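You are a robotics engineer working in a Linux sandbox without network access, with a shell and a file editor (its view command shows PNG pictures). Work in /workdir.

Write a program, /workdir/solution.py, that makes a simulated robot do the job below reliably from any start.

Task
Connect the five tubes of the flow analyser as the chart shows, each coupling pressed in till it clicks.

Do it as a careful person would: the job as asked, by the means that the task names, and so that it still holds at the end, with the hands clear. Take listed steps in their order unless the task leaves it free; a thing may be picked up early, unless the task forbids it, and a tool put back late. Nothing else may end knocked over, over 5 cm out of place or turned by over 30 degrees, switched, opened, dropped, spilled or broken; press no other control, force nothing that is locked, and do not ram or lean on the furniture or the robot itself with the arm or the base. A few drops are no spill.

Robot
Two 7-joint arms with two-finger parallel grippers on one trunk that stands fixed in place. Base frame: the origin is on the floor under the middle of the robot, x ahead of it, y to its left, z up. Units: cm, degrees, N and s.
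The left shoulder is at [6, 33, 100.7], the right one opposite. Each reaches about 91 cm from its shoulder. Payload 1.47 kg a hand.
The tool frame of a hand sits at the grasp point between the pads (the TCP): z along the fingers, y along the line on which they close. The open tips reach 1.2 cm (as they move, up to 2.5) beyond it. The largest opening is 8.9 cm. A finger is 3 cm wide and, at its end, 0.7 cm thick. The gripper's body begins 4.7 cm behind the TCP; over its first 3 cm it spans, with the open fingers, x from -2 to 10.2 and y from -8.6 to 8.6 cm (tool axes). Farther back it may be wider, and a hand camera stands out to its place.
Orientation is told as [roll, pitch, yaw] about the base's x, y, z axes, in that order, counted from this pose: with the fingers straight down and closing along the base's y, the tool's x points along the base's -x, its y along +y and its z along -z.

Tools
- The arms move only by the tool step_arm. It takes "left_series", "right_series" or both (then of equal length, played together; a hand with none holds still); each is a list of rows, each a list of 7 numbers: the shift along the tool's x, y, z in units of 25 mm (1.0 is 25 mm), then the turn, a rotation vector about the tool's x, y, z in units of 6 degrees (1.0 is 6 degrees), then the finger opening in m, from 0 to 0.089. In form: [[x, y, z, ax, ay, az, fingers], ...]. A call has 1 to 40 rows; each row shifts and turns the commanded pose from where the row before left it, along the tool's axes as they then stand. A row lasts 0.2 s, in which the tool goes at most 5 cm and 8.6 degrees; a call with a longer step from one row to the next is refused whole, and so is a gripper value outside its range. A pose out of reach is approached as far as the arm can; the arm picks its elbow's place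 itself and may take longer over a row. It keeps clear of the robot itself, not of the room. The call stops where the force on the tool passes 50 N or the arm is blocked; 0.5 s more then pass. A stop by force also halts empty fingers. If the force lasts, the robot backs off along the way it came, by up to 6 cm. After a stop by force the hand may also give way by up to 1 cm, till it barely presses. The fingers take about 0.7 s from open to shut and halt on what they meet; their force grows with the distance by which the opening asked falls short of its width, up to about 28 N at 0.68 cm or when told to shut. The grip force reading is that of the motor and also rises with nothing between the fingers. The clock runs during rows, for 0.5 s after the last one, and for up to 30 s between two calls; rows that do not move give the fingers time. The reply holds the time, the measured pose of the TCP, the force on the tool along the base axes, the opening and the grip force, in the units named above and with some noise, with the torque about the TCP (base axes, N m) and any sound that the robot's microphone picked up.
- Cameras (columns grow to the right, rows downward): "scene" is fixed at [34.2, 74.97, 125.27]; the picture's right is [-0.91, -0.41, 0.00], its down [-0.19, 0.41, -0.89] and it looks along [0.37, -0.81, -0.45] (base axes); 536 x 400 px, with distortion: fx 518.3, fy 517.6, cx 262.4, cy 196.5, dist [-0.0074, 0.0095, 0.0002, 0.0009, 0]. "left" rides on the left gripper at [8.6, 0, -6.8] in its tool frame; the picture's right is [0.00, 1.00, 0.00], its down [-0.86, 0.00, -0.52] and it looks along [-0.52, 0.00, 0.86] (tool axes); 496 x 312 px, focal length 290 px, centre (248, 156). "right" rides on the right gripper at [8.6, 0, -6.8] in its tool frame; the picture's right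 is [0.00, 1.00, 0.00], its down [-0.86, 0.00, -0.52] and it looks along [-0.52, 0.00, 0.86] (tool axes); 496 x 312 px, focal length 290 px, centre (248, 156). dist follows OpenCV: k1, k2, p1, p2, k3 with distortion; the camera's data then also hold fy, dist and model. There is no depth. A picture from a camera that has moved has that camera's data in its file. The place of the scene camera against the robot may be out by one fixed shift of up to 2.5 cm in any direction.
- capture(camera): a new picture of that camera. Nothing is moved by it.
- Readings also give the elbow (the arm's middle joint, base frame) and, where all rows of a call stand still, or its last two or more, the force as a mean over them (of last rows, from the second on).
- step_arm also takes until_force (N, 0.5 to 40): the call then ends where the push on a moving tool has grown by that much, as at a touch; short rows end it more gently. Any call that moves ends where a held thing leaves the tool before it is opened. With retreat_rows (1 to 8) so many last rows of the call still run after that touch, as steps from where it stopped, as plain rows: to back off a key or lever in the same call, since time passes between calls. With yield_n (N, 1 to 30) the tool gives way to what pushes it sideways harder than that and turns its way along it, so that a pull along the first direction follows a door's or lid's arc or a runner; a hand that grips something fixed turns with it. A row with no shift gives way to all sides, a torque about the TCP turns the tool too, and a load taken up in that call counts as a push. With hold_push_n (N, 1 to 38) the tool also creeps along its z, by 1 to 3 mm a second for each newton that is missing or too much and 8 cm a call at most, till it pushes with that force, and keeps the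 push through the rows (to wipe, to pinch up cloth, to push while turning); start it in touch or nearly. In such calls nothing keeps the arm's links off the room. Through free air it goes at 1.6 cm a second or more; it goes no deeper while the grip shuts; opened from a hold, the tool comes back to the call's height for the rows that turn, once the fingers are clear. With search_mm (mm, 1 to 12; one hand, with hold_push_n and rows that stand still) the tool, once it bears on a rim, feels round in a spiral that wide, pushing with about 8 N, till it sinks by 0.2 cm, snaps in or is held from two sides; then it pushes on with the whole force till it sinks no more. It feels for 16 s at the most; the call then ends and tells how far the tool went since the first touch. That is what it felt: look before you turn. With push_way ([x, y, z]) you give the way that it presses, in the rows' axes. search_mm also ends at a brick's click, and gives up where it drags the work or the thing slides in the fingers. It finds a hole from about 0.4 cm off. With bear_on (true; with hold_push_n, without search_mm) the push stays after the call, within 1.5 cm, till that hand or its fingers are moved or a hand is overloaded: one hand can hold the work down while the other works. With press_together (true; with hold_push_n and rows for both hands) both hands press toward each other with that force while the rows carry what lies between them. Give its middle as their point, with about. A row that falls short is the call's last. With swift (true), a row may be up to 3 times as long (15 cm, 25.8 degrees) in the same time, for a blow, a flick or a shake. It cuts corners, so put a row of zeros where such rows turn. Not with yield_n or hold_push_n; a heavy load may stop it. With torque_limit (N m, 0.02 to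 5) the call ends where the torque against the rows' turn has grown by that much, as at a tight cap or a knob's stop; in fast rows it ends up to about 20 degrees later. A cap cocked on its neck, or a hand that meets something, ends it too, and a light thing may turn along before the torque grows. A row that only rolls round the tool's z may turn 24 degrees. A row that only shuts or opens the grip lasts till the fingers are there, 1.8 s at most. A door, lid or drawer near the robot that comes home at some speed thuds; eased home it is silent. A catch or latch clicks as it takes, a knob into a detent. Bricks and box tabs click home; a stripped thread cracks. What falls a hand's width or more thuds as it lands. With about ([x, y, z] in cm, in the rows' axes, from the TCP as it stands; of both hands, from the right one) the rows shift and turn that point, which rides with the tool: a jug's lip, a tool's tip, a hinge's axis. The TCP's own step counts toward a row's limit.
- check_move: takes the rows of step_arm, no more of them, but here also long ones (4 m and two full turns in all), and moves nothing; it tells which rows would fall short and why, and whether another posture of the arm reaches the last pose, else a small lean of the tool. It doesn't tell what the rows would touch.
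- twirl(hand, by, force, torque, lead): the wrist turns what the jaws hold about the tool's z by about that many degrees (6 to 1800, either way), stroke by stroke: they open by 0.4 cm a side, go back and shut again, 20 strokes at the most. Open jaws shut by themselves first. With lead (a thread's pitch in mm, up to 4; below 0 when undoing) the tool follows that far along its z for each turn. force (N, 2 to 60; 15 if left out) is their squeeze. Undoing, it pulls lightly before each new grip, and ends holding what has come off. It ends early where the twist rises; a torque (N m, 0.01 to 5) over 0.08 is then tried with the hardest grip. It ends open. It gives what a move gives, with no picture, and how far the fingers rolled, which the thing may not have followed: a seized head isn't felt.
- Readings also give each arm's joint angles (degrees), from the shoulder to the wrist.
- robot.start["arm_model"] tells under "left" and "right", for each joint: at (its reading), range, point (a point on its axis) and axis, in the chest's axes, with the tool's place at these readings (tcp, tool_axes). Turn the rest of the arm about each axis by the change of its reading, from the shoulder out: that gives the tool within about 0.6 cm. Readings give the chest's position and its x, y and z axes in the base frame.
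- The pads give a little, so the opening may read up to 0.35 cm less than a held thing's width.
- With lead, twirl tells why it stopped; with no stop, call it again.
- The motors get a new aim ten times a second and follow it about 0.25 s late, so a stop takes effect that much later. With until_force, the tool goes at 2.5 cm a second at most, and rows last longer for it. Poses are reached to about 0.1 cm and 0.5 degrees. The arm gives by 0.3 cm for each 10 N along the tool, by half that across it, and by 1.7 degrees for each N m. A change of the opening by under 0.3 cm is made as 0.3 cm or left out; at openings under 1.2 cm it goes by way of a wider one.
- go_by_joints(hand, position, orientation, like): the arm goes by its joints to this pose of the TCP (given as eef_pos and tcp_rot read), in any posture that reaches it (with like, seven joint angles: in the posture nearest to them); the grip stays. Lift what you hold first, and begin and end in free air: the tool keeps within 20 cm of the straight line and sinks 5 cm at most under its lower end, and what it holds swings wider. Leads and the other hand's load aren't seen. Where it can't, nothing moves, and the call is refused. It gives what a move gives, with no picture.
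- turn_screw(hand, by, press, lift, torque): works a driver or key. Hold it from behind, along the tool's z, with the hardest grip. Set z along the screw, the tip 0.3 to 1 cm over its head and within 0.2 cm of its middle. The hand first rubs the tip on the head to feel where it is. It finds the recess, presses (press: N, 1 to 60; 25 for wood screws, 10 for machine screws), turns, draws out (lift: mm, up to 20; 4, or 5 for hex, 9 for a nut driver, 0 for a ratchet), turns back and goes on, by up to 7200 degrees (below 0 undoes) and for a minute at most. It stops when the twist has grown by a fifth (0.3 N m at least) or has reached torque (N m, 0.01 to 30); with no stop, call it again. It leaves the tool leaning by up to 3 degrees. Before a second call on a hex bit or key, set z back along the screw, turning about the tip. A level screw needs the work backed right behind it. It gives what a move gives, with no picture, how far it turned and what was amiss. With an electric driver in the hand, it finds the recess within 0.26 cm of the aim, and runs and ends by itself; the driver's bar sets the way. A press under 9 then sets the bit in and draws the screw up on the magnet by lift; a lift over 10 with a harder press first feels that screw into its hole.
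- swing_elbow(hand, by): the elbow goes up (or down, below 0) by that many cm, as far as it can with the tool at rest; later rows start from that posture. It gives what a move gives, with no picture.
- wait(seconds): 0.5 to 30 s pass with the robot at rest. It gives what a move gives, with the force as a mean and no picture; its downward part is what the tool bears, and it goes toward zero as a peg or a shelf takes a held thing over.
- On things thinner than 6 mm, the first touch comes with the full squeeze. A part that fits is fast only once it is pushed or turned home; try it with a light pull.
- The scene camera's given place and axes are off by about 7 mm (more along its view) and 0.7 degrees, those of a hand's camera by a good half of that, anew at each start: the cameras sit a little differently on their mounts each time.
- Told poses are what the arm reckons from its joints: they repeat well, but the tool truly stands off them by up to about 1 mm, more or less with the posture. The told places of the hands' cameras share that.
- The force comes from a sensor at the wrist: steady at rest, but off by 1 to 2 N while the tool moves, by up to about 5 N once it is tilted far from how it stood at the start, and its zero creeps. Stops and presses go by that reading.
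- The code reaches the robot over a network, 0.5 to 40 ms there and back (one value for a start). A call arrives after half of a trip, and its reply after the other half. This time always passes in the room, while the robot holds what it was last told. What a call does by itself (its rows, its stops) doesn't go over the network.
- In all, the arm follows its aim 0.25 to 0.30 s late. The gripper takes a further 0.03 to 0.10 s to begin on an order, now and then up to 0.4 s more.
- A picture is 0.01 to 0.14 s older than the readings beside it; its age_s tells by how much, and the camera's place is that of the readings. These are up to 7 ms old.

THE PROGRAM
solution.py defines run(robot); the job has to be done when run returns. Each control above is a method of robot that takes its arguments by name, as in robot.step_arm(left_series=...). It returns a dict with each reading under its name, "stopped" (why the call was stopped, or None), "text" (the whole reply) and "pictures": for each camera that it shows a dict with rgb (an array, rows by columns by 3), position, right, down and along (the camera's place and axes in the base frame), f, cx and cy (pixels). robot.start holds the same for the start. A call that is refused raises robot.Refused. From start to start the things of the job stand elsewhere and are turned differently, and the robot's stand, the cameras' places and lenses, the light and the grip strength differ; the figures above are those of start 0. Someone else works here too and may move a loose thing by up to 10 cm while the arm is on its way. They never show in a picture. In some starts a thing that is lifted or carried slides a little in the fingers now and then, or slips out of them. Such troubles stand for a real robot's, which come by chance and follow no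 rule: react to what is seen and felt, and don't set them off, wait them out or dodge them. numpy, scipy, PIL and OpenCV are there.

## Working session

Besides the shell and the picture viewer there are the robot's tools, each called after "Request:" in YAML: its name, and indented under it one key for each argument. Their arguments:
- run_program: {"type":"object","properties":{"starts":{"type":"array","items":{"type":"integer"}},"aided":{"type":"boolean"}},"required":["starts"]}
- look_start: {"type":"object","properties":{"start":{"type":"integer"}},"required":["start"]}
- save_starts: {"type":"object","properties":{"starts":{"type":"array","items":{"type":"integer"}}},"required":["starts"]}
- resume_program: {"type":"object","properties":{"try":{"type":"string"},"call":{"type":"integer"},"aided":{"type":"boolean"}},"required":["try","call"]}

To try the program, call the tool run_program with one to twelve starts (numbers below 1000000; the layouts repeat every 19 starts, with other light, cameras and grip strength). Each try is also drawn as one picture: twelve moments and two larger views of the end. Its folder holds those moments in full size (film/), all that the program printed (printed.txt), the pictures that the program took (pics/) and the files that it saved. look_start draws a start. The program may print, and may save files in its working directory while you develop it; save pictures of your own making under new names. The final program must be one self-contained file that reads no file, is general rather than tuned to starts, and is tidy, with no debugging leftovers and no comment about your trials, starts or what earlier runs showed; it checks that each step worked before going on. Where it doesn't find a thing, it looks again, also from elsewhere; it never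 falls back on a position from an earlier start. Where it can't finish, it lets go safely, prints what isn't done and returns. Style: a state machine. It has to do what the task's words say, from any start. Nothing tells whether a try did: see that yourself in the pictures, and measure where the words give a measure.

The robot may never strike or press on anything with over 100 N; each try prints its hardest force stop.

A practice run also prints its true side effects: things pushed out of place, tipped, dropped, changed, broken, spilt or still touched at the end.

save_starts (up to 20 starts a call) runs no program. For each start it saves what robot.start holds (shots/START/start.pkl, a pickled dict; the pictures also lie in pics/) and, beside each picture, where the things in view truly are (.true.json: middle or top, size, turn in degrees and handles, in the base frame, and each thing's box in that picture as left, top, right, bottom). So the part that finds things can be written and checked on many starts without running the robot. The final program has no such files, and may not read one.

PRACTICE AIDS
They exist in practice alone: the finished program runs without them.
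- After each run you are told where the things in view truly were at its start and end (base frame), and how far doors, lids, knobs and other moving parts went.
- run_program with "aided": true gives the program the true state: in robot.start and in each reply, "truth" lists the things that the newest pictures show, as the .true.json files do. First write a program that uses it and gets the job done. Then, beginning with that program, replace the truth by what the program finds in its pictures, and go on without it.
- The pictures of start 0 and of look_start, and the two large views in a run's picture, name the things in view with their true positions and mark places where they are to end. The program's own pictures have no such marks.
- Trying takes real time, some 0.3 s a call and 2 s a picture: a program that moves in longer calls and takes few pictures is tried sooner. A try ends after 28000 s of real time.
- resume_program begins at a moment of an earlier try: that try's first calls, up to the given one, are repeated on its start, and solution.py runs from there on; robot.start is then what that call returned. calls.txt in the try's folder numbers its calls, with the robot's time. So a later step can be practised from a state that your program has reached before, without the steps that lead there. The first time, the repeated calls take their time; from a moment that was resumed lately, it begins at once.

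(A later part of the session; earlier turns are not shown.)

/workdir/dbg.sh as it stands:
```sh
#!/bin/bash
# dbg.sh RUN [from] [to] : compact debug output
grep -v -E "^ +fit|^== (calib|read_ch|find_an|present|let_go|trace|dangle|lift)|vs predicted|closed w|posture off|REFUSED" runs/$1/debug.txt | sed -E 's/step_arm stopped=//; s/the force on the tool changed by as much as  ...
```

```bash
cd /workdir && cat src/55_couplings.py src/45_analyser.py
```

```text
# ---------------------------------------------------------------- couplings
# A coupling's pose is the middle of its body and a frame: z the way its pin points, x the way its spigot does.

GOOD_FIT = 0.72


def outline(middle, axis, eye):
    """Points on the outline of a coupling's body as the eye sees it, and a weight for each."""
    along = ((eye - middle) * axis).sum(-1, keepdims=True)
    across = eye - middle - along * axis
    edge = np.arccos(np.minimum(1, BODY_RADIUS / (norm(across) + 1e-9)))[..., None]
    arc, ones = np.linspace(-0.9, 0.9, 10), np.ones(10)
    flank = np.minimum(1, edge / 0.8) * ones
    angles, levels, weights = [], [], []
    for end in (-1, 1):
        facing = end * along > BODY_HALF
        angles += [np.where(facing, np.pi + arc * (np.pi - edge), arc * edge), end * edge * ones]
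        levels += [end * ones, arc]
        weights += [np.where(facing, 1, flank), flank]
    angles, levels, weights = (np.concatenate(part, axis=-1) for part in (angles, levels, weights))
    first, axis = unit(across)[..., None, :], axis[..., None, :]
    rim = np.cos(angles)[..., None] * first + np.sin(angles)[..., None] * np.cross(axis, first)
    return middle[..., None, :] + BODY_HALF * levels[:, None] * axis + BODY_RADIUS * rim, weights


def misfits(view, colour, middle, axis, slack=0.0):
    """How many pixels the points of the body's outline lie outside the colour's edge, and a weight for each."""
    points, weights = outline(middle, axis, view.eye)
    pixels = view.project(points)[0] + slack
    return view.sample(view.edges(colour), pixels), weights * view.shows(pixels) * (1 - view.sample(view.fingers, pixels))


def fit_body(views, colour, guess, spread, slack=1.5):
    """The pose near the guess whose outline fits the views, as the last one places it; and the share that fits in each.

    spread tells how far off the guess may be: along its x, y and z, and round its x and y.
    Each view may be off by a pixel or two, the last one by slack.
    """
    spread = np.concatenate([spread, np.full(2 * len(views) - 2, 1.5), [slack, slack]])

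    def pose(x):
        return guess[0] + guess[1] @ x[:3], guess[1] @ rotation([x[3], x[4], 0])

    def measure(x):
        middle, frame = pose(x)
        return np.array([misfits(v, colour, middle, frame[:, 2], s) for v, s in zip(views, x[5:].reshape(-1, 2))]).swapaxes(0, 1)

    def errors(x, weights, scale):
        off = measure(x)[0] / scale
        return np.concatenate([(0.7 * weights * np.sign(off) * np.sqrt(np.log1p(off ** 2))).ravel(), x / spread])

    x, steps = np.zeros(len(spread)), np.array(list(itertools.product(np.linspace(-1.5, 1.5, 13), repeat=2)))
    off, weights = misfits(views[-1], colour, guess[0], guess[1][:, 2], slack * steps[:, None])
    x[-2:] = slack * steps[np.argmin(0.5 * (weights * np.log1p(off ** 2 / 4)).sum(axis=1) + norm(steps) ** 2)]
    for scale in (2.5, 1.0):
        x = least_squares(errors, x, args=(measure(x)[1], scale), x_scale=spread, max_nfev=15, ftol=1e-3).x
    (middle, frame), (off, weights), last = pose(x), measure(x), views[-1]
    whole = np.array([outline(middle, frame[:, 2], view.eye)[1].sum() for view in views])
    leeway = np.array([[max(1.3, 0.07 * view.focal / norm(middle - view.eye))] for view in views])
    shares = (weights * (np.abs(off) < leeway)).sum(axis=1) / np.maximum(weights.sum(axis=1), 0.7 * whole)
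    return (middle + last.axes[:, :2] @ x[-2:] * last.project(middle)[1] / last.focal, frame), shares


def meets_body(eye, rays, middle, axis, margin=0.0):
    """How far each unit ray from the eye goes till it meets the body (infinite if it misses), and whether it meets a face."""
    start = eye - middle
    height, climb = (start * axis).sum(-1), (rays * axis).sum(-1) + 1e-9
    a, b = 1 - climb ** 2 + 1e-9, (start * rays).sum(-1) - height * climb
    spread = b ** 2 - a * ((start ** 2).sum(-1) - height ** 2 - (BODY_RADIUS + margin) ** 2)
    root, half = np.sqrt(np.maximum(spread, 0)), (BODY_HALF + margin) / np.abs(climb)
    wall, face = (-b - root) / a, -height / climb - half
    enters, leaves = np.maximum(wall, face), np.minimum((root - b) / a, half - height / climb)
    return np.where((spread > 0) & (enters < leaves), enters, np.inf), face > wall


def stub_evidence(view, colour, coupling, roots, ways, pale, coloured=()):
    """How well the view shows stubs that stick out of the body from these roots: pale at some distances, coloured at others."""
    middle, axis = coupling[0], coupling[1][:, 2]
    tint = view.tint(colour)
    typical = np.median(view.sample(tint, view.project(middle + np.linspace(-1.2, 1.2, 9)[:, None] * axis)[0]))
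    points = roots[:, None] + ways[:, None] * np.array([*pale, *coloured])[:, None]
    rays, distance = unit(points - view.eye), norm(points - view.eye)
    across = unit(np.cross(rays, ways[:, None]))[..., None, :] * np.array([-0.52, -0.15, 0, 0.15, 0.52])[:, None]
    pixels = view.project(points[..., None, :] + across)[0]
    hue, grey = np.minimum(1, view.sample(tint, pixels) / max(typical, 0.2)), view.sample(view.grey, pixels)
    inner, outer = (meets_body(view.eye, rays, middle, axis, margin)[0] for margin in (-0.08, 0.1))
    shown = view.shows(pixels[..., 2, :]) * (1 - view.sample(view.fingers, pixels[..., 2, :]))
    in_front, clear = np.isfinite(inner) & (inner > distance), np.isinf(outer)
    hole = np.interp(hue[..., ::4].max(axis=-1) - hue[..., 1:4].min(axis=-1), [0.1, 0.5], [-0.7, 2])
    contrast = np.abs(grey[..., 1:4, None] - grey[..., None, ::4]).min(axis=-1).max(axis=-1) / grey.mean(axis=-1)
    stub = np.interp(contrast, [0.03, 0.2], [-0.6, 0.8]) - 1.2 * np.clip(2 * hue[..., 2] - 0.8, 0, 1)
    tube = np.interp(hue[..., 1:4].max(axis=-1), [0.25, 0.65], [-1.3, 1.3])
    evidence = shown * np.where(np.arange(points.shape[1]) < len(pale), in_front * hole + clear * stub, clear * tube)
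    return evidence.sum(axis=1) / len(pale)


def oriented(views, colour, coupling):
    """The coupling's pose, turned so that its pin and its spigot are where the views show them; and how sure that is."""
    turns = about(UP, np.linspace(-np.pi, np.pi, 72, endpoint=False))
    frames = coupling[1] @ np.concatenate([turns, about(X, np.pi) @ turns])
    pins, ways = frames[:, :, 2], frames[:, :, 0]
    score = 0.3 * ways[:, 2]
    for view in views:
        seen, (share,) = fit_body([view], colour, coupling, [0.15, 0.15, 0.15, 0.01, 0.01])
        pin = stub_evidence(view, colour, seen, seen[0] + BODY_HALF * pins, pins, (0.15, 0.4, 0.65, 0.9))
        spigot = stub_evidence(view, colour, seen, seen[0] - SPIGOT_OFFSET * pins, ways, (0.87, 1.03, 1.2), (1.5, 1.7))
        score += np.interp(share, [0.2, 0.6], [0, 1]) * (pin + spigot)
    score = ndimage.uniform_filter1d(score.reshape(2, -1), 3, mode="wrap").ravel()
    best = frames[score.argmax()]
    rivals = (pins @ best[:, 2] < 0) | (ways @ best[:, 0] < 0.75)
    return (coupling[0], best), score.max() - score[rivals].max()


def best_body(views, colour, seeds):
    """The body near these points that matches the views best, and the share of its outline that fits in each."""
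    random, patches = np.random.default_rng(0), []
    for view in views:
        rays = unit(seeds.mean(axis=0) + random.uniform(-2.4, 2.4, (600, 3)) - view.eye)
        pixels, _ = view.project(view.eye + rays)
        inside = -view.sample(view.edges(colour), pixels) * norm(seeds[0] - view.eye) / view.focal
        patches.append(rays[view.shows(pixels) & (inside > 0.33)][:30])

    def mismatch(middles, axes):
        """Low if the outlines follow the colour's edge and leave none of its thick patches uncovered."""
        cost = 0.0
        for view, rays in zip(views, patches):
            off, weights = misfits(view, colour, middles, axes)
            off *= norm(middles - view.eye)[:, None] / view.focal
            cost += (weights * np.interp(off, [-0.4, 0, 0.4], [0, -1, 0.7])).sum(axis=1)
            cost += 0.8 * np.isinf(meets_body(view.eye, rays, middles[:, None], axes[:, None], -0.15)[0]).sum(axis=1)
        return cost

    middles, axes = random.choice(seeds, 1500) + random.normal(0, 0.15, (1500, 3)), unit(random.normal(0, 1, (1500, 3)))
    for spread in (0.25, 0.15):
        best = np.repeat(np.argsort(mismatch(middles, axes))[:40], 20)
        middles, axes = (part[best] + random.normal(0, spread, (800, 3)) for part in (middles, axes))
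        axes = unit(axes)
    cost, fits = mismatch(middles, axes), []
    while len(fits) < 2 and cost.min() < np.inf and not any(np.all(shares > GOOD_FIT) for _, shares in fits):
        best = cost.argmin()
        cost[(np.abs(axes @ axes[best]) > 0.9) & (norm(middles - middles[best]) < 0.8)] = np.inf
        fits.append(fit_body(views, colour, (middles[best], frame_from(axes[best], UP)), [1, 1, 1, 0.5, 0.5]))
    return min(fits, key=lambda fit: mismatch(fit[0][0][None], fit[0][1][None, :, 2]) - 20 * fit[1].sum())


def find_couplings(views, colour, low, high):
    """The couplings of this colour that the views show between two corners.

    Each comes with how sure its orientation is, and with its support: about the number of views that show all its outline.
    """
    grid = np.stack(np.meshgrid(*(np.arange(a, b, 0.45) for a, b in zip(low, high))), axis=-1).reshape(-1, 3)
    score, solid = np.zeros(len(grid)), np.zeros(len(grid))
    for view in views:
        pixels, distance = view.project(grid)
        inside = -view.sample(view.edges(colour), pixels) * distance / view.focal
        shown = view.shows(pixels) & (view.sample(view.blind(colour), pixels) < 0.5)
        score += np.interp(inside, [-0.3, 0.3, 0.65, 1.0, 1.5], [-0.6, 0, 1, 1, 0]) * shown
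        solid += shown & (inside > 0.4) & (inside < 1.3)
        hopeful = score > -0.7
        grid, score, solid = grid[hopeful], score[hopeful], solid[hopeful]
    grid, score = (part[(solid >= 2) & (score > 0.8)] for part in (grid, score))
    found = []
    for _ in range(4):
        if not len(grid):
            break
        apart = norm(grid - grid[score.argmax()])
        coupling, shares = best_body(views, colour, grid[(apart < 1.7) & (score > 0.6 * score.max())])
        spent = apart < 1.2
        if np.sort(shares)[-2] > 0.5 and shares.sum() > 1.25:
            found.append((*oriented(views, colour, coupling), shares.sum()))
            spent |= norm(grid - coupling[0]) < 2.2
        grid, score = grid[~spent], score[~spent]
    return found


def shows_coupling(views, colour, place):
    """Whether two or more of the views show something of this colour and as thick as a coupling at this place."""
    depths = [-v.sample(v.edges(colour), pixels) * distance / v.focal * v.shows(pixels)
              for v in views for pixels, distance in [v.project(place[None])]]
    return np.sum(np.array(depths) > 0.35) >= 2


def grip_pose(coupling, slant, turn):
    """The tool pose that holds a coupling by its top end, with its spigot in the gap between the fingers.

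    The fingers slant from its axis toward the side of the hand's camera; turn is 0 where the spigot is on that side too.
    """
    middle, frame = coupling
    fingers = frame @ about(UP, turn) @ about(Y, slant)
    tips = middle + (1 - np.abs(np.sin(slant)))[..., None] * frame[..., 2]
    return tips - apply(fingers, FINGER_TIP * UP - np.multiply.outer(np.clip(2 * slant, -0.5, 0.5), X)), fingers


def upright(port, height, ways):
    """The poses of a coupling with its pin's tip this high over the port and its spigot heading these ways."""
    return np.tile(port + (height + TIP_OFFSET) * UP, (len(ways), 1)), frame_from(-UP, heading(ways))


class Load:
    """A coupling in a hand, with its pose in the tool frame."""

    def __init__(self, hand, colour, tool, coupling):
        self.hand, self.colour = hand, colour
        self.middle = (coupling[0] - tool[0]) @ tool[1] * [1, 0, 1]
        self.frame = frame_from(coupling[1][:, 2] @ tool[1] * [1, 0, 1], coupling[1][:, 0] @ tool[1])

    def coupling(self, tool):
        return tool[0] + tool[1] @ self.middle, tool[1] @ self.frame

    def tool(self, coupling):
        frame = coupling[1] @ self.frame.T
        return coupling[0] - apply(frame, self.middle), frame

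    def measure(self, view, random, least):
        """Tells how far the body has slid, by a view of this hand's camera; and corrects the pose if that is this much."""
        eye, count = (view.eye - view.tool[0]) @ view.tool[1], 3000
        sights = (self.middle - eye) @ about(Y, np.linspace(-0.27, 0.27, 120))
        rays = unit(sights[:, None] + np.outer([-0.6, -0.48, -0.36, 0.36, 0.48, 0.6], Y)).reshape(-1, 3)
        tint = view.sample(view.tint(self.colour), view.project(view.eye + rays @ view.tool[1].T)[0])
        coloured = np.interp(tint / max(0.3, np.percentile(tint, 90)), [0.25, 0.5], [0, 1])
        slides = random.normal(0, 1, (count, 3)) * random.choice([0.15, 0.3, 0.5], (count, 1))
        frames = about(Y, 0.25 * slides[:, 1]) @ self.frame
        middles = self.middle + slides * [1, 0, 1] + 0.8 * (frames[:, :, 2] - self.frame[:, 2])
        distance, face = meets_body(eye, rays, middles[:, None], frames[:, None, :, 2])
        score = (np.isfinite(distance) * (coloured - np.where(face, 0.5, 1.2) * (1 - coloured))).sum(axis=1)
        weights = np.exp((score - score.max()) / 5)
        slide = weights @ middles / weights.sum() - self.middle
        if norm(slide) > least:
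            self.middle, self.frame = self.middle + slide, frame_from(weights @ frames[:, :, 2], self.frame[:, 0])
        return norm(slide)

    def hold(self):
        """The tube as it hangs from this coupling."""
        return Hold(self.hand, self.colour, self.middle, [(self.frame[:, 0], TUBE_LENGTH + SPIGOT_REACH)], self)


class Hold:
    """A tube that hangs from a hand, which pinches it or holds one of its couplings, the load.

    Each free end is taken for a stiff arm on a springy joint just outside the fingers, which its coupling's weight bends.
    """

    STIFF_LENGTH, SAG = 6.0, 0.9

    def __init__(self, hand, colour, point, ends, load=None):
        """point is where the tube is held, and ends has the way and the length of each free end, in the tool frame."""
        self.hand, self.colour, self.point, self.ends, self.load = hand, colour, point, ends, load

    @property
    def longest(self):
        return max(length for _, length in self.ends)

    def place(self, tool):
        return tool[0] + apply(tool[1], self.point)

    @staticmethod
    def stub(length):
        return np.interp(length, [4, 14], [2.0, 3.5])

    def joint(self, tool, end):
        way, length = end
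        return self.place(tool) + self.stub(length) * apply(tool[1], way)

    def hanging(self, tool, end):
        """About where this end's coupling hangs."""
        way, length = end
        reach = self.SAG * (length + SPIGOT_REACH - self.stub(length))
        return self.joint(tool, end) + reach * unit(apply(tool[1], way) - (reach / self.STIFF_LENGTH) ** 2 * UP)

    def strands(self, tool):
        """Points along the free ends."""
        return np.concatenate([np.linspace(self.joint(tool, end), self.hanging(tool, end), 10, axis=-2) for end in self.ends], axis=-2)

    def swung(self, coupling, start, goals):
        """Where the first end's coupling comes to hang as the hand goes from start to each goal."""
        end, turn = self.ends[0], goals[1] @ start[1].T
        arm = coupling[0] - self.joint(start, end)
        droop, way = (norm(arm) / self.STIFF_LENGTH) ** 2, unit(arm)
        stretch = droop * -way[2] + np.sqrt(max(0, 1 - droop ** 2 * (1 - way[2] ** 2)))
        trust = np.interp(droop, [0.8, 2.5], [1, 0])
        unloaded = unit(trust * unit(stretch * way + droop * UP) + (1 - trust) * start[1] @ end[0])
        before, after = unit(unloaded - droop * UP), unit(turn @ unloaded - droop * UP)
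        turn = tipping(turn @ unloaded, after) @ turn @ tipping(before, unloaded)
        return self.joint(goals, end) + turn @ arm, turn @ coupling[1]

# ---------------------------------------------------------------- the analyser

def dark_spots(view, level):
    """The pixels at which the view shows a small dark spot on a plain bright ground at this level."""
    scale, low, high = 8, np.array([40.0, -60.0]), np.array([95.0, 50.0])
    x, y = np.meshgrid(*(np.arange(a, b, 1 / scale) for a, b in zip(low, high)), indexing="ij")
    pixels = view.project(np.stack([x, y, np.full_like(x, level)], axis=-1))[0].astype(np.float32)
    flat = cv2.GaussianBlur(cv2.remap(view.grey, pixels, None, cv2.INTER_LINEAR), (0, 0), 0.9)
    ring = cv2.circle(np.zeros((15, 15), np.uint8), (7, 7), 7, 1, 1)
    dimmest, brightest = cv2.erode(flat, ring), cv2.dilate(flat, ring)
    peaks = (flat == cv2.erode(flat, np.ones((9, 9)))) & (dimmest > 0.45)
    peaks &= (dimmest - flat > 0.07) & (dimmest - flat > 0.6 * (brightest - dimmest))
    spots = []
    for row, column in np.argwhere(peaks[6:-6, 6:-6]) + 6:
        near = np.s_[row - 5:row + 6, column - 5:column + 6]
        weight = np.maximum(0, 0.7 * dimmest[row, column] + 0.3 * flat[row, column] - flat[near])
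        spots.append((pixels[near] * weight[..., None]).sum(axis=(0, 1)) / weight.sum())
    spots = np.array(spots, float).reshape(-1, 2)
    return spots[view.sample(view.chroma, spots) < 0.12]


def rows_of_ten(marks, shortest, longest):
    """Rows of ten evenly spaced places, left to right, on which six or more of these level marks lie.

    Gives for each row its places and the index of the mark at each place, or -1.
    """
    rows = {}
    for a, b in itertools.permutations(marks, 2):
        step = b - a
        if not (shortest < norm(step) < longest and -step[1] > 0.8 * norm(step)):
            continue
        for tolerance in (0.15, 0.1, 0.07):
            places = np.round((marks - a) @ step / (step @ step))
            near = norm(marks - a - places[:, None] * step) < tolerance * norm(step)
            near = np.flatnonzero(near & (np.abs(places) < 10))
            if len(set(places[near])) < 2:
                break
            step, a = np.polyfit(places[near], marks[near], 1)
        at = dict(zip(places[near], near))
        for first in range(-9, 1):
            index = tuple(at.get(first + k, -1) for k in range(10))
            if index.count(-1) <= 4:
                rows[index] = a + (first + np.arange(10))[:, None] * step
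    return [(places, np.array(index)) for index, places in rows.items()]


def scaled_row(view, places, pitch):
    """The middle and the turn of a row with this pitch that the view shows at these places."""
    step = places[1] - places[0]
    return view.eye + (places.mean(axis=0) - view.eye) * pitch / norm(step), wrap(bearing(step) + np.pi / 2)


def find_analyser(view):
    """The analyser as this view shows it: a row of ten ports with the blue band behind it. None if it doesn't."""
    level = view.eye[2] - 40
    blue = (view.rgb[..., 2] - view.rgb[..., 0] > 0.06).astype(float)
    band = np.array([[u, v, 0] for u in (4.2, 4.8, 5.4) for v in np.linspace(-19.5, 19.5, 118)])
    best, found = 0.0, None
    for places, index in rows_of_ten(view.on_level(dark_spots(view, level), level), 3, 5):
        analyser = Analyser(*scaled_row(view, places, PORT_PITCH))
        pixels, _ = view.project(analyser.to_base(band))
        share = view.sample(blue, pixels).mean()
        score = share + 0.01 * (index >= 0).sum()
        if view.shows(pixels).all() and share > 0.25 and score > best:
            best, found = score, analyser
    return found


def read_chart(view):
    """The ports of each colour, read off the chart's row of dots, and that row's middle and turn. None if unclear."""
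    radius = 0.62 * view.focal / 36
    ring = 2.0 * radius * heading(np.linspace(0, 2 * np.pi, 24, endpoint=False))[:, :2]
    pixels, colours = [], []
    for colour, mask in view.masks.items():
        inside = cv2.GaussianBlur(cv2.distanceTransform(mask.astype(np.uint8), cv2.DIST_L2, 5), (0, 0), 1.0)
        peaks = np.argwhere((inside == cv2.dilate(inside, np.ones((9, 9)))) & (inside > 0.45 * radius))[:, ::-1]
        for pixel in peaks[view.sample(mask.astype(float), peaks[:, None] + ring).mean(axis=1) < 0.25]:
            pixels.append(pixel)
            colours.append(colour)
    if len(pixels) < 10:
        return None
    for places, index in rows_of_ten(view.on_level(np.array(pixels), view.eye[2] - 25), 2.5, 5.5):
        ports = {c: tuple(k for k in range(10) if index[k] >= 0 and colours[index[k]] == c) for c in COLOURS}
        if all(len(pair) == 2 for pair in ports.values()):
            return (ports, *scaled_row(view, places, CHART_PITCH))
    return None


def finger_tip_pixel(views):
    """Where one camera's views with shut fingers show the near edge of their tips, or None."""
    dark = np.max([v.grey for v in views], axis=0) < 0.3
    _, labels = cv2.connectedComponents(cv2.morphologyEx(dark.astype(np.uint8), cv2.MORPH_CLOSE, np.ones((1, 9))))
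    fingers = (labels == labels[-30, labels.shape[1] // 2]) & (labels > 0)
    rows = np.flatnonzero(fingers.sum(axis=1) > 18)
    if not len(rows) or fingers[rows[0] + 3:rows[0] + 9].sum(axis=1).max() > 50:
        return None
    return np.array([np.nonzero(fingers[rows[0] + 3:rows[0] + 9])[1].mean(), rows[0] - 0.5])


class Analyser:
    """Where the analyser stands. Its ports also serve as the marks by which the cameras are calibrated."""

    def __init__(self, middle, turn):
        self.middle, self.turn = middle, turn

    @property
    def axes(self):
        return rotation([0, 0, self.turn])

    def to_base(self, local):
        return self.middle + np.asarray(local, float) @ self.axes.T

    def to_local(self, points):
        return (points - self.middle) @ self.axes

    def furnish(self, room):
        for name, (low, high) in FIXTURES.items():
            room.put(name, low, high, self.middle, self.axes)

    def sightings(self, view, gate):
        """The numbers of the ports that the view shows, and their pixels."""
        spots = dark_spots(view, self.middle[2])
        if not len(spots):
            return np.zeros(0, int), spots
        apart = norm(self.to_base(PORTS)[:, None] - view.on_level(spots, self.middle[2]))
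        seen = np.flatnonzero(apart.min(axis=1) < gate)
        return seen, spots[apart.argmin(axis=1)[seen]]

    def offset(self, view):
        """How far off their known places the view shows the ports."""
        seen, pixels = self.sightings(view, 0.7)
        if len(seen) < 2:
            return np.zeros(3)
        return np.median(view.on_level(pixels, self.middle[2]) - self.to_base(PORTS[seen]), axis=0)

    def calibrate(self, views):
        """Fits the analyser's place and the cameras' mounts to the ports and finger tips in these views."""
        cameras = list(dict.fromkeys(v.camera for v in views))
        shut = [[v for v in views if v.camera is c and v.opening < 0.2] for c in cameras]
        tips = [(group[0], finger_tip_pixel(group)) for group in shut if len(group) > 1]
        tips = [(view, pixel) for view, pixel in tips if pixel is not None]
        spread = np.tile([0.3, 0.3, 0.3, 0.006, 0.006, 0.006], len(cameras))
        count = 4 + len(spread)

        def errors(x, sightings):
            self.middle, self.turn = x[:3], x[3]
            for camera, mount in zip(cameras, x[4:count].reshape(-1, 6)):
                camera.mount = mount
            out, ports = [x[4:count] / spread, x[count:] / 0.06], self.to_base(PORTS)
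            for view, slack, (seen, pixels) in zip(views, x[count:].reshape(-1, 3), sightings):
                view.settle()
                out.append((view.project(ports[seen] + slack)[0] - pixels).ravel() / 0.3)
            for view, pixel in tips:
                out.append((view.project(view.tool[0] + view.tool[1] @ [1.5, 0, FINGER_TIP - 0.05])[0] - pixel) / 1.2)
            return np.concatenate(out)

        x = np.concatenate([self.middle, [self.turn], *(c.mount for c in cameras), np.zeros(3 * len(views))])
        for gate in (1.6, 0.5):
            sightings = [self.sightings(view, gate) for view in views]
            x = least_squares(errors, x, args=(sightings,), loss="soft_l1", f_scale=2, x_scale="jac", max_nfev=20).x
            errors(x, sightings)


def put_chart(room, middle, turn):
    room.put("chart", *CHART_BOARD, middle, rotation([0, 0, turn]) @ rotation([0, CHART_LEAN, 0]))
```

```bash
cd /workdir && grep -n "def \|^class \|\"\"\"" src/20_arm.py | head -70; sed -n 480,492p src/60_job.py; cat off.py; cat dev.py | head -120
```

```text
4:def hand_balls(opening):
5:    """Balls (x, y, z, radius in the tool frame) that fill a hand with this opening."""
18:def finger_gap(points, opening):
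19:    """How far points, given in the tool frame, lie outside the fingers and the space between them."""
25:def string_of_balls(a, b, radius):
29:def place_balls(balls, pos, frame):
33:class Arm:
34:    """Kinematics and bulk of one arm, for many postures at a time."""
38:    def __init__(self, model, chest, chest_axes):
51:    def forward(self, q):
52:        """Tool positions, tool frames, and a point and the direction of each joint's axis."""
63:    def inverse(self, pos, frame, q, steps, swivel=None):
64:        """Postures near q that reach the poses, and which of them do. The third joint is drawn to swivel."""
82:    def postures(self, pos, frame, swivels=(-55, -25, 0, 30)):
83:        """Elbow-up postures that reach the poses, and for each the index of its pose."""
96:    def follow(self, q, goal, count, roll=0.0):
97:        """The postures that straight moves from the postures q to the goals pass through, and which moves are made."""
106:    def rolls_to(self, q, frames):
107:        """The rolls about the tool's z that lead from the postures q to these frames within the last joint's range."""
114:    def plain(q):
115:        """Whether each posture is one that a move by the joints is sure to end in: no bent-back wrist, no folded elbow."""
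118:    def plainer(self, q):
119:        """For each posture, the first plain one that the arm comes to as it tips its fingers down."""
125:    def awkwardness(self, pos, frame):
126:        """A rough cost for each tool pose, from where it puts the wrist and how it bends it."""
134:    def strain(self, q):
135:        """A cost for postures that are near a joint's limit or nearly stretched."""
139:    def balls(self, q, opening):
140:        """Centres and radii of balls that fill the arm and its hand."""
153:class Room:
154:    """The things that the arms keep clear of, as named boxes."""
156:    def __init__(self):
159:    def put(self, name, low, high, origin=np.zeros(3), axes=np.eye(3)):
163:    def distances(self, points, names=None):
164:        """The signed distance of each point from each box, along a new last axis."""
172:    def hides(self, name, eye, points):
173:        """Whether this box stands between the eye and each point."""
180:    def gaps(self, centres, radii, names=None):
184:def gap_between(balls, others):
        rig, hold, count = self.rig, self.hold, 150
        self.check_hold()
        self.rounds += 1
        seatings = self.seatings()
        copies = np.tile(self.coupling[0], (count, 1)), np.tile(self.coupling[1], (count, 1, 1))
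        cost, _, postures, slants, turns = self.takes(copies, rig.joints(hold.hand, count), self.random.choice(seatings, count))
        stay = cost.min() + self.exposure(hold, rig.pose(hold.hand), self.coupling[0])
        self.grips = [(postures[i], slants[i], turns[i]) for i in np.argsort(cost)[:5] if cost[i] < np.inf]
        if stay < 4 + 2.5 * self.rounds and self.rounds < 7:
            return self.take
        move, goal, roll, coupling = self.presentation(seatings) if self.rounds < 6 else (np.inf,) * 4
        if self.spare_end and (min(stay, move) > self.HARD_TAKE or self.rounds > 3):
            return self.change_ends
import pickle,glob,numpy as np,cv2,sys,importlib,types
from tools import grid
def build(parts=None):
    src=''.join(open(f).read() for f in sorted(glob.glob('/workdir/src/*.py')))
    m=types.ModuleType('S'); open('/tmp/S.py','w').write(src); exec(compile(src,'/tmp/S.py','exec'),m.__dict__); sys.modules['S']=m; return m
def readlog(d):
    out=[]
    with open(d+'/log.pkl','rb') as f:
        while True:
            try: out.append(pickle.load(f))
            except Exception: break
    return out
def rundir(s): return sorted(glob.glob('/workdir/runs/*_start%d'%s))[-1]
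def shots(d):
    """list of (hand, picture, state, truth)"""
    L=readlog(d); st=L[0][2]; out=[]
    for name,kw,rep in L[1:]:
        if isinstance(rep,str): continue
        if name=='capture': out.append((kw['camera'],rep['pictures'][kw['camera']],st,rep.get('truth')))
        elif 'left_eef_pos' in rep: st=rep
    return L[0][2],out
SURVEY={s-38:sorted(glob.glob('/workdir/runs/01[345]_start%d'%s))[0] for s in range(38,57)}
def views_of(S,d):
    st,sh=shots(d); cams={h:S.Camera(h) for h in S.HANDS}; V=[]
    for h,p,s,t in sh:
        v=S.View(p,cams[h],(np.array(s[h+'_eef_pos']),S.frame_from_angles(s[h+'_tcp_rot'])),s[h+'_gripper_width']); v.truth=t; v.raw=p['rgb']; v.state=s; V.append(v)
    return st,V
def calibrated(S,k):
    st,V=views_of(S,SURVEY[k]); m,t,mounts=pickle.load(open('/workdir/v/cal.pkl','rb'))[k]
    for v in V: v.camera.mount=mounts[v.camera.hand]; v.settle()
    return st,V,S.Analyser(m,t)
def ortho(v,A,u0,u1,v0,v1,w,ppc,ticks=0):
    U,W=np.meshgrid(np.arange(u1,u0,-1/ppc),np.arange(v1,v0,-1/ppc),indexing='ij')
    px=v.project(A.to_base(np.stack([U,W,np.full_like(U,w)],-1)))[0].astype(np.float32)
    im=cv2.remap((np.clip(v.rgb,0,1)*255).astype(np.uint8)[...,::-1].copy(),px,None,cv2.INTER_CUBIC)
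    if ticks:
        for u in np.arange(np.ceil(u0/ticks)*ticks,u1,ticks):
            r=int((u1-u)*ppc); cv2.line(im,(0,r),(8,r),(0,255,255),1); cv2.putText(im,'%g'%u,(9,r+4),0,0.35,(0,255,255),1)
        for u in np.arange(np.ceil(v0/ticks)*ticks,v1,ticks):
            r=int((v1-u)*ppc); cv2.line(im,(r,0),(r,8),(0,255,255),1); cv2.putText(im,'%g'%u,(r-8,19),0,0.35,(0,255,255),1)
    return im
BGR=dict(zip(("red","orange","yellow","green","blue"),[(0,0,255),(0,140,255),(0,230,230),(0,220,0),(255,120,0)]))
def room_of(S,V,A):
    R=S.Room(); A.furnish(R)
    c=S.read_chart(V[3]) or S.read_chart(V[8]) or (None,A.to_base([30,0,7.5]),0)
    S.put_chart(R,c[1],c[2]); return R
class Plan:
    """top view with a side view below"""
    def __init__(s,A,S,v0=-50,v1=48,ppc=10,u0=-17,u1=30,h=14):
        s.A,s.v1,s.ppc,s.u1,s.u0,s.h=A,v1,ppc,u1,u0,h; s.im=np.full((int((u1-u0+h)*ppc),int((v1-v0)*ppc),3),30,np.uint8)
        for n,(lo,hi) in S.FIXTURES.items():
            cv2.rectangle(s.im,s.top(lo),s.top(hi),(90,90,90),1)
            if n not in('table','wall'): cv2.rectangle(s.im,s.side(lo),s.side(hi),(70,70,70),1)
    def top(s,l): return int((s.v1-l[1])*s.ppc),int((s.u1-l[0])*s.ppc)
    def side(s,l): return int((s.v1-l[1])*s.ppc),int((s.u1-s.u0+s.h-6-l[2])*s.ppc)
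    def dots(s,P,col,r=1,th=-1):
        for l in s.A.to_local(np.reshape(P,(-1,3))):
            cv2.circle(s.im,s.top(l),r,col,th); cv2.circle(s.im,s.side(l),r,col,th)
    def line(s,P,col,th=1):
        L=s.A.to_local(np.reshape(P,(-1,3)))
        for f in (s.top,s.side): cv2.polylines(s.im,[np.array([f(l) for l in L],np.int32)],False,col,th)
import io,os
np.set_printoptions(suppress=True,linewidth=200,precision=2)
class Run:
    """a dev run: log, job states, views by call number"""
    def __init__(s,S,name):
        s.S=S; s.d=sorted(glob.glob('/workdir/runs/%s*'%name))[0]; s.L=readlog(s.d); s.states=[]
        with open(s.d+'/states.pkl','rb') as f:
            while True:
                try: s.states.append(pickle.load(f))
                except Exception: break
        s.off=s.states[0][0]
    def state_at(s,n):
        return next(r for _,_,r in s.L[n-s.off::-1] if not isinstance(r,str) and 'left_eef_pos' in r)
    def view(s,n,job):
        _,kw,rep=s.L[n-s.off]; h=kw['camera']; st=s.state_at(n); S=s.S
        v=S.View(rep['pictures'][h],job.rig.cameras[h],(np.array(st[h+'_eef_pos']),S.frame_from_angles(st[h+'_tcp_rot'])),st[h+'_gripper_width']); v.n=n; v.truth=rep.get('truth'); v.raw=rep['pictures'][h]['rgb']; return v
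    def job(s,n,k=0):
        e=[x for x in s.states if x[0]>=n][k]; S=s.S
        class U(pickle.Unpickler):
            def persistent_load(u,p): return None if p=='robot' else p if isinstance(p,tuple) else getattr(S,p[4:])
        j=U(io.BytesIO(e[2])).load(); j.state_name=e[1]; j.n=e[0]
        j.views=[s.view(v[1],j) for v in j.views if v[1]>s.off]
        return j
    def views(s,a,b,job): return [s.view(n,job) for n in range(a,b+1) if n-s.off<len(s.L) and s.L[n-s.off][0]=='capture']
def bgr(v): return (np.clip(v.rgb,0,1)*255).astype(np.uint8)[...,::-1].copy()
def crop(S,v,colour,at,cs=(),half=45,z=3,mask=True):
    c=v.project(np.array(at,float))[0]; M=np.array([[z,0,z*(half-c[0])],[0,z,z*(half-c[1])]]); size=(2*half*z,)*2
    im=cv2.warpAffine(bgr(v),M,size,flags=cv2.INTER_CUBIC)
    if mask:
        m=cv2.warpAffine(v.edges(colour).astype(np.float32),M,size,borderValue=9)<0
        cv2.drawContours(im,cv2.findContours(m.astype(np.uint8),cv2.RETR_LIST,cv2.CHAIN_APPROX_NONE)[0],-1,(255,0,255),1)
    P=lambda p:tuple(((v.project(p)[0]-c+half)*z).astype(int))
    for m,f in cs:
        for p,w in zip(*S.outline(m,f[:,2],v.eye)):
            if w>.5: cv2.circle(im,P(p),1,(255,255,0),-1)
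        cv2.line(im,P(m+1.5*f[:,2]),P(m+2.75*f[:,2]),(0,255,0),1); cv2.line(im,P(m+.75*f[:,0]),P(m+2*f[:,0]),(255,255,255),1)
    return im
def case(S,f):
    c=types.SimpleNamespace(**pickle.load(open(f,'rb'))); c.name=os.path.basename(f)[:-4]; cams={h:S.Camera(h) for h in S.HANDS}
    for h in cams: cams[h].gains,cams[h].mount=c.cams[h]
    c.all=[]
    for n,h,p,st,t in c.raw:
        v=S.View(p,cams[h],(np.array(st[h+'_eef_pos']),S.frame_from_angles(st[h+'_tcp_rot'])),st[h+'_gripper_width']); v.n=n; v.truth=t; c.all.append(v)
    c.views=c.all[:c.count]; c.A=S.Analyser(*c.A); c.room=S.Room(); c.room.boxes=c.boxes
    T=[t for v in c.views[::-1] for t in (v.truth or []) if t['name']==c.colour+' coupling']; c.true=[]
    for t in T:
        if all(S.norm(np.array(t['centre'])-u['centre'])>1 for u in c.true): c.true.append(t)
    return c
def sheet(ims,cols,out='v/a.png',s=1,labels=None): grid(ims,out,cols,s,labels=labels)
def traces(S,k):
    m,t,boxes,D=pickle.load(open('/workdir/v/traces%d.pkl'%(k%2),'rb'))[k]; A=S.Analyser(m,t); R=S.Room(); R.boxes=boxes; T={}
    for c,d in D.items(): T[c]=S.Tube.__new__(S.Tube); T[c].__dict__=d; T[c].course=T[c].balls()[:,:3]
    return A,R,T


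# ======== DEV ========
import pickle as _pk, time as _time, sys as _sys, os as _os, traceback as _tb, builtins as _bi, copy as _copy, io as _io
np.set_printoptions(precision=2, suppress=True, linewidth=200)
_out = [None]
def print(*a):
    if _out[0] is None: _out[0] = open('debug.txt', 'w')
    _bi.print(*a, file=_out[0], flush=True)
class _Log:
    def __init__(self, robot, n=0):
        self.r = robot; self.start = robot.start; self.Refused = robot.Refused; self.n = n; self.t0 = _time.time()
        self.f = open('log.pkl', 'wb'); _pk.dump(('start', {}, robot.start), self.f); self.t = robot.start.get('t', 0); self.truth = None
    def __getattr__(self, name):
        fn = getattr(self.r, name)
        def call(**kw):
            self.n += 1
            try:
                rep = fn(**kw)
            except self.Refused as e:
                _pk.dump((name, kw, 'REFUSED ' + str(e)), self.f); self.f.flush()
                print('   [%d] %s REFUSED %s' % (self.n, name, str(e)[:100])); raise
            _pk.dump((name, kw, rep), self.f); self.f.flush()
            self.t = rep.get('t', self.t); self.truth = rep.get('truth', self.truth)
            if name == 'go_by_joints':
                d = np.array(rep[kw['hand'] + '_joint angles']) - kw['like']
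                if np.abs(d).max() > 12: print('   [%d] posture off' % self.n, d.round())
            if 'leant' in rep.get('text', ''): _bi.print('LEANT', self.n); print('   [%d] LEANT' % self.n)
            if rep.get('stopped') or rep.get('heard') or 'out of reach' in rep.get('text', ''):
                print('   [%d] t%.0f %s stopped=%s heard=%s %s' % (self.n, self.t, name, str(rep.get('stopped'))[11:90], rep.get('heard'), 'OUT OF REACH' if 'out of reach' in rep.get('text', '') else ''), rep.get('right the tool went', ''), *[l for l in rep.get('text', '').split('\n') if 'first touch' in l])
            return rep
        return call
class _P(_pk.Pickler):
    def persistent_id(self, o):
        if isinstance(o, _Log): return 'robot'
        if isinstance(o, type) and globals().get(o.__name__) is o: return 'cls:' + o.__name__
        if isinstance(o, View): return ('view', o.n)
class _U(_pk.Unpickler):
    def persistent_load(self, p):
        if p == 'robot': return self.robot
        if isinstance(p, tuple): return p
        return globals()[p[4:]]
_look = Rig.look
def _look2(self, hand):
    v = _look(self, hand); v.n = self.robot.n; v.truth = self.robot.truth; return v
Rig.look = _look2
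def _true(job, c):
    T = [t for t in (job.rig.robot.truth or []) if t['name'] == job_colour(job) + ' coupling']
    if not T: return ''
    t = min(T, key=lambda t: norm(np.array(t['centre']) - c[0]))
    mid = np.array(t['centre']) - 0.3 * c[1][:, 0] - 0.62 * c[1][:, 2]
    return 'err %s tilt %.0f/%s yaw %.0f/%s' % ((c[0] - mid) @ c[1], np.degrees(np.arccos(-c[1][2, 2])), t.get('tilt'), np.degrees(bearing(c[1][:, 1])) % 180, t.get('yaw'))
def job_colour(job): return (job.load or job.hold).colour
_fit = fit_body
def fit_body(views, colour, guess, spread, slack=1.5):
    c, s = _fit(views, colour, guess, spread, slack)
    if 0.2 < spread[0] < 1: print('     fit', s, 'moved', (c[0] - guess[0]) @ guess[1], np.degrees(turn_between(guess[1], c[1]) @ guess[1]).round())
    return c, s
_meas = Load.measure
def _meas2(self, view, random, least):
    r = _meas(self, view, random, least); print('     slid %.2f' % r); return r
Load.measure = _meas2
_ta = Job.try_again
_close = Job.close_on
def _close2(self, hand, p):
    print('     pinch', p.spot.colour, hand, 'at', self.analyser.to_local(p.spot.point), 'cost %.1f from_end %.1f tilt %.0f' % (p.cost, p.spot.from_end, np.degrees(np.arccos(-p.pose[1][2, 2]))), p.in_tool)
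    try: _close(self, hand, p)
    finally: print('     closed w', self.rig.width(hand), 'off', (self.rig.pose(hand)[0] - p.pose[0]) @ p.pose[1])
Job.close_on = _close2
_mb = Job.approaches
def _mb2(self, start, ways):
    r = _mb(self, start, ways)
    if len(ways) == 48: print('     approach %.1f' % r[3].min())
    return r
Job.approaches = _mb2
_cp = Job.clear_port
def _cp2(self, *a):
    print('     CLEAR'); _cp(self, *a)
Job.clear_port = _cp2
if 'stir' in _FAULTS:
    _dist = Tube.distance
    _plug = Job.plug
    def plug(self):
        port = self.port(self.port_of(self.load.colour, self.load.hand))
        self.clear_port(port, bearing(self.load.coupling(self.rig.pose(self.load.hand))[1][None, :, 0]), [])
        pos, frame = self.rig.pose(self.load.hand); self.rig.glide({self.load.hand: (pos + 2 * UP, frame)})
        return _plug(self)
    Job.plug = plug
if 'half' in _FAULTS:
    _carry = Job.carry
    def carry(self):
        if len(self.seated) == 1 and not getattr(self, 'faulted', 0): self.faulted = 1; raise Setback('FAULT')
        return _carry(self)
    Job.carry = carry
_pres = Job.presentation
def _pres2(self, s):
    r = _pres(self, s)
    print('     presentation', r[0], *(() if r[0] == np.inf else ('roll %.0f' % np.degrees(r[2]), 'fingers', r[1][1][:, 2], 'to', self.analyser.to_local(r[3][0]), 'pin', r[3][1][:, 2])))
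    return r
Job.presentation = _pres2
def _run(self, state=None):
    state = state or self.find_analyser; log = self.rig.robot; f = open('states.pkl', 'wb'); t0 = _time.time()
    while state:
        b = _io.BytesIO(); _P(b).dump(self); _pk.dump((log.n, state.__name__, b.getvalue()), f); f.flush()
        print('== %s [%d] t%.0f real%.0f' % (state.__name__, log.n, log.t, _time.time() - t0))
        name = state.__name__
        if name == _STOP or log.t > _TMAX: break
        try:
            before = self.coupling
            state = state()
            if name == 'inspect' and self.coupling is not None:
                if before is not None: print('     vs predicted', self.coupling[0] - before[0], np.degrees(turn_between(before[1], self.coupling[1])).round(), 'views', len(self.views))
                tool = self.rig.pose(self.hold.hand); c = self.coupling
                print('     at', self.analyser.to_local(c[0]), 'pin', c[1][:, 2], 'spigot', c[1][:, 0], 'vs hang', c[0] - self.hold.hanging(tool, self.hold.ends[0]), 'len %.1f' % self.hold.ends[0][1], _true(self, c), 'views', len(self.views))
            if name in ('take', 'plug') and self.load:
                port = self.port_of(self.load.colour, self.load.hand); cc = self.load.coupling(self.rig.pose(self.load.hand))
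                print('     port', port + 1, self.load.hand, 'in hand', self.load.middle, 'slant %.0f%s' % (np.degrees(np.arctan2(-self.load.frame[0, 2], self.load.frame[2, 2])), '+' if self.load.frame[0, 0] > 0 else '-'), 'way %.0f' % np.degrees(bearing(cc[1][:, 0])) if name == 'plug' else '', 'w', self.rig.width(self.load.hand), 'at', self.analyser.to_local(cc[0]) - PORTS[port])
            if name == 'survey': print('     seated', sorted(k + 1 for k in self.seated), {c: (len(t.points), len(t.bodies)) for c, t in self.tubes.items()})
        except Setback as setback:
            print('SETBACK', setback); _bi.print('t%.0f' % log.t, setback); self.setbacks += 1; state = self.recover
```

```bash
cd /workdir && ./dbg.sh 024_start74 | cut -c1-170 | head -120
```

```text
survey [18] t22 | seated []
pinch [43] t48 | pinch orange left at [-0.9 7.7 0.6] cost 2.3 from_end 7.5 tilt 0
inspect [55] t87 | at [-0.9 -13.3 31.4] p-0.6 s-0.0 L7.5 v4 | presentation inf
change_ends [69] t108
inspect [69] t108 | at [0.6 -18.4 22.7 ] p0.1 s-0.4 L22.5 v4 | P10.3 r-46
take [79] t129 | port 10 right s 43+ 
hand_over [87] t148
inspect [92] t172 | at [-8.1 -8.5 13.7] p-0.8 s-0.3 L31.4 v4 | P5.5 r91
inspect [102] t192 | at [-1.2 -7.7 20.1] p-0.7 s-0.4 L31.4 v3
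take [107] t196 | port 9 left s 43+ 
carry [116] t211 | approach 2.8
plug [117] t233 | slid 0.0 | [121] snap | port 9 left s 43+ way -67
leave [121] t250
carry [125] t262 | approach 4.1
plug [126] t267 | slid 0.1 | [130] snap | port 10 right s 43+ way 7
leave [130] t275
survey [134] t284 | seated [9, 10]
pinch [153] t306 | pinch red left at [-1.0 30.9 -4.2] cost 2.8 from_end 11.6 tilt 0
inspect [165] t346 | at [0.9 9.6 16.2] p0.8 s-0.0 L11.6 v4 | P10.4 r-86
inspect [177] t371 | at [1.2 -2.2 21.9] p0.8 s-0.0 L11.6 v3 | P9.0 r-94
inspect [189] t389 | at [-2.9 9.7 19.3] p0.8 s0.1 L11.6 v3 | P11.9 r121
inspect [195] t400 | at [1.7 19.1 26.5] p0.9 s-0.0 L11.6 v3 | P12.4 r-60
change_ends [201] t405
inspect [201] t405 | at [1.7 19.1 26.5] p0.9 s-0.0 L18.4 v4 | P12.1 r-32
inspect [213] t430 | at [1.3 8.7 20.6] p0.8 s-0.0 L11.6 v3 | P10.7 r-128
inspect [222] t453 | at [-5.8 -2.6 21.7] p0.8 s-0.2 L11.6 v4 | P11.5 r164
inspect [233] t478 | at [9.3 2.8 22.8] p0.9 s0.1 L11.6 v3 | P12.1 r-136
inspect [241] t495 | at [-2.5 -2.6 23.3] p0.8 s-0.1 L11.6 v3
take [246] t501 | port 4 right s 55+ 
hand_over [257] t521
inspect [262] t544 | at [-6.9 8.3 15.5] p-0.6 s0.7 L31.4 v4 | P2.9 r-49
inspect [272] t568 | at [-1.1 11.0 21.8] p-0.5 s0.7 L31.4 v3 | P2.3 r-35
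inspect [280] t578 | at [1.6 9.9 14.9] p-0.7 s0.6 L31.4 v3
take [285] t582 | port 1 left s 9+ 
carry [295] t599 | approach 4.4
plug [296] t616 | slid 0.7 | [300] snap | port 1 left s 23+ way -114
leave [300] t633
carry [304] t645 | approach 2.3
plug [305] t651 | slid 0.2 | [309] snap | port 4 right s 55+ way 53
leave [309] t663
survey [312] t671 | seated [1, 4, 9, 10]
pinch [331] t697 | pinch green right at [-10.9 -13.3 -4.1] cost 3.6 from_end 2.9 tilt 0
inspect [343] t737 | at [-0.2 -0.4 10.0] p-0.5 s0.8 L27.1 v4
take [355] t753
try_again [362] t766
inspect [363] t771 | at [-0.2 -0.4 10.1] p0.3 s0.9 L27.1 v4 | P5.8 r-74
inspect [372] t788 | at [0.7 -3.5 16.4] p0.4 s0.8 L27.1 v3
take [377] t793 | port 7 left s 37- 
hand_over [386] t809
inspect [391] t834 | at [-0.2 -8.0 11.1] p0.0 s0.9 L31.4 v4
take [402] t852 | port 8 right s 20- 
carry [411] t871 | approach 0.9
plug [412] t890 | slid 0.0 | [416] snap | port 8 right s 20- way -7
leave [416] t898
carry [420] t911 | approach 2.5
plug [421] t916 | slid 0.0 | [425] went: [-0.0, 0.1, -1.0] | slid 0.1 | CLEAR | [433] snap | port 7 left s 37- way 67
leave [433] t946
survey [436] t954 | seated [1, 4, 7, 8, 9, 10]
pinch [456] t976 | pinch yellow left at [8.2 31.0 -4. ] cost 0.5 from_end 6.8 tilt 9
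inspect [468] t1018 | at [0.2 -1.7 36.7] p0.6 s0.7 L6.8 v4 | P4.7 r144
inspect [484] t1055 | [485] t1057 go_by_joints stopped= heard=thud, thud  | [486] t1059 go_by_joints stopped= heard=thud, thud  | at [0.2 5.5 35.4] p-0.1 s0.9 L6.8 v3
take [490] t1061 | port 5 right s 3- 
hand_over [498] t1075
inspect [503] t1091 | at [4.0 7.1 10.4] p-0.4 s0.8 L31.4 v4 | P5.8 r-122
inspect [518] t1130 | at [-3.9 -2.8 14.6] p-0.4 s0.8 L31.4 v3
take [523] t1135 | port 2 left s 20- 
carry [532] t1148 | approach 2.2
plug [533] t1165 | slid 0.1 | [537] snap | port 2 left s 20- way 15
leave [537] t1173
carry [541] t1185 | approach 2.2
plug [542] t1188 | slid 0.2 | [546] snap | port 5 right s 3- way -15
leave [546] t1196
survey [549] t1205 | seated [1, 2, 4, 5, 7, 8, 9, 10]
pinch [569] t1228 |SETBACK no loose tube is seen where a hand can take it
recover [569] t1228
survey [569] t1228 | seated [1, 2, 4, 5, 7, 8, 9, 10]
pinch [594] t1258 |SETBACK no loose tube is seen where a hand can take it
recover [594] t1258
survey [594] t1258 | seated [1, 2, 4, 5, 7, 8, 9, 10]
pinch [619] t1290 |SETBACK no loose tube is seen where a hand can take it
recover [619] t1290
survey [619] t1290 | seated [1, 2, 4, 5, 7, 8, 9, 10]
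pinch [644] t1324 |SETBACK no loose tube is seen where a hand can take it
recover [644] t1324
survey [644] t1324 | seated [1, 2, 4, 5, 7, 8, 9, 10]
pinch [669] t1355 |SETBACK no loose tube is seen where a hand can take it
recover [669] t1355
survey [669] t1355 | seated [1, 2, 4, 5, 7, 8, 9, 10]
pinch [694] t1387 |SETBACK no loose tube is seen where a hand can take it
recover [694] t1387
survey [694] t1387 | seated [1, 2, 4, 5, 7, 8, 9, 10]
pinch [719] t1424 |SETBACK no loose tube is seen where a hand can take it
recover [719] t1424
survey [719] t1424 | seated [1, 2, 4, 5, 7, 8, 9, 10]
pinch [744] t1455 |SETBACK no loose tube is seen where a hand can take it
recover [744] t1455
survey [744] t1455 | seated [1, 2, 4, 5, 7, 8, 9, 10]
pinch [769] t1489 |SETBACK no loose tube is seen where a hand can take it
recover [769] t1489
survey [769] t1489 | seated [1, 2, 4, 5, 7, 8, 9, 10]
pinch [794] t1524 |SETBACK no loose tube is seen where a hand can take it
recover [794] t1524
survey [794] t1524 | seated [1, 2, 4, 5, 7, 8, 9, 10]
pinch [819] t1553 |SETBACK no loose tube is seen where a hand can take it
recover [819] t1553
survey [819] t1553 | seated [1, 2, 4, 5, 7, 8, 9, 10]
pinch [844] t1582 |SETBACK no loose tube is seen where a hand can take it
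recover [844] t1582
survey [844] t1582 | seated [1, 2, 4, 5, 7, 8, 9, 10]
pinch [869] t1616 |SETBACK no loose tube is seen where a hand can take it
recover [869] t1616
survey [869] t1616 | seated [1, 2, 4, 5, 7, 8, 9, 10]
pinch [894] t1652 |SETBACK no loose tube is seen where a hand can take it
recover [894] t1652
survey [894] t1652 | seated [1, 2, 4, 5, 7, 8, 9, 10]
pinch [919] t1684 |SETBACK no loose tube is seen where a hand can take it
recover [919] t1684
survey [919] t1684 | seated [1, 2, 4, 5, 7, 8, 9, 10]
pinch [944] t1716 |SETBACK no loose tube is seen where a hand can take it
```

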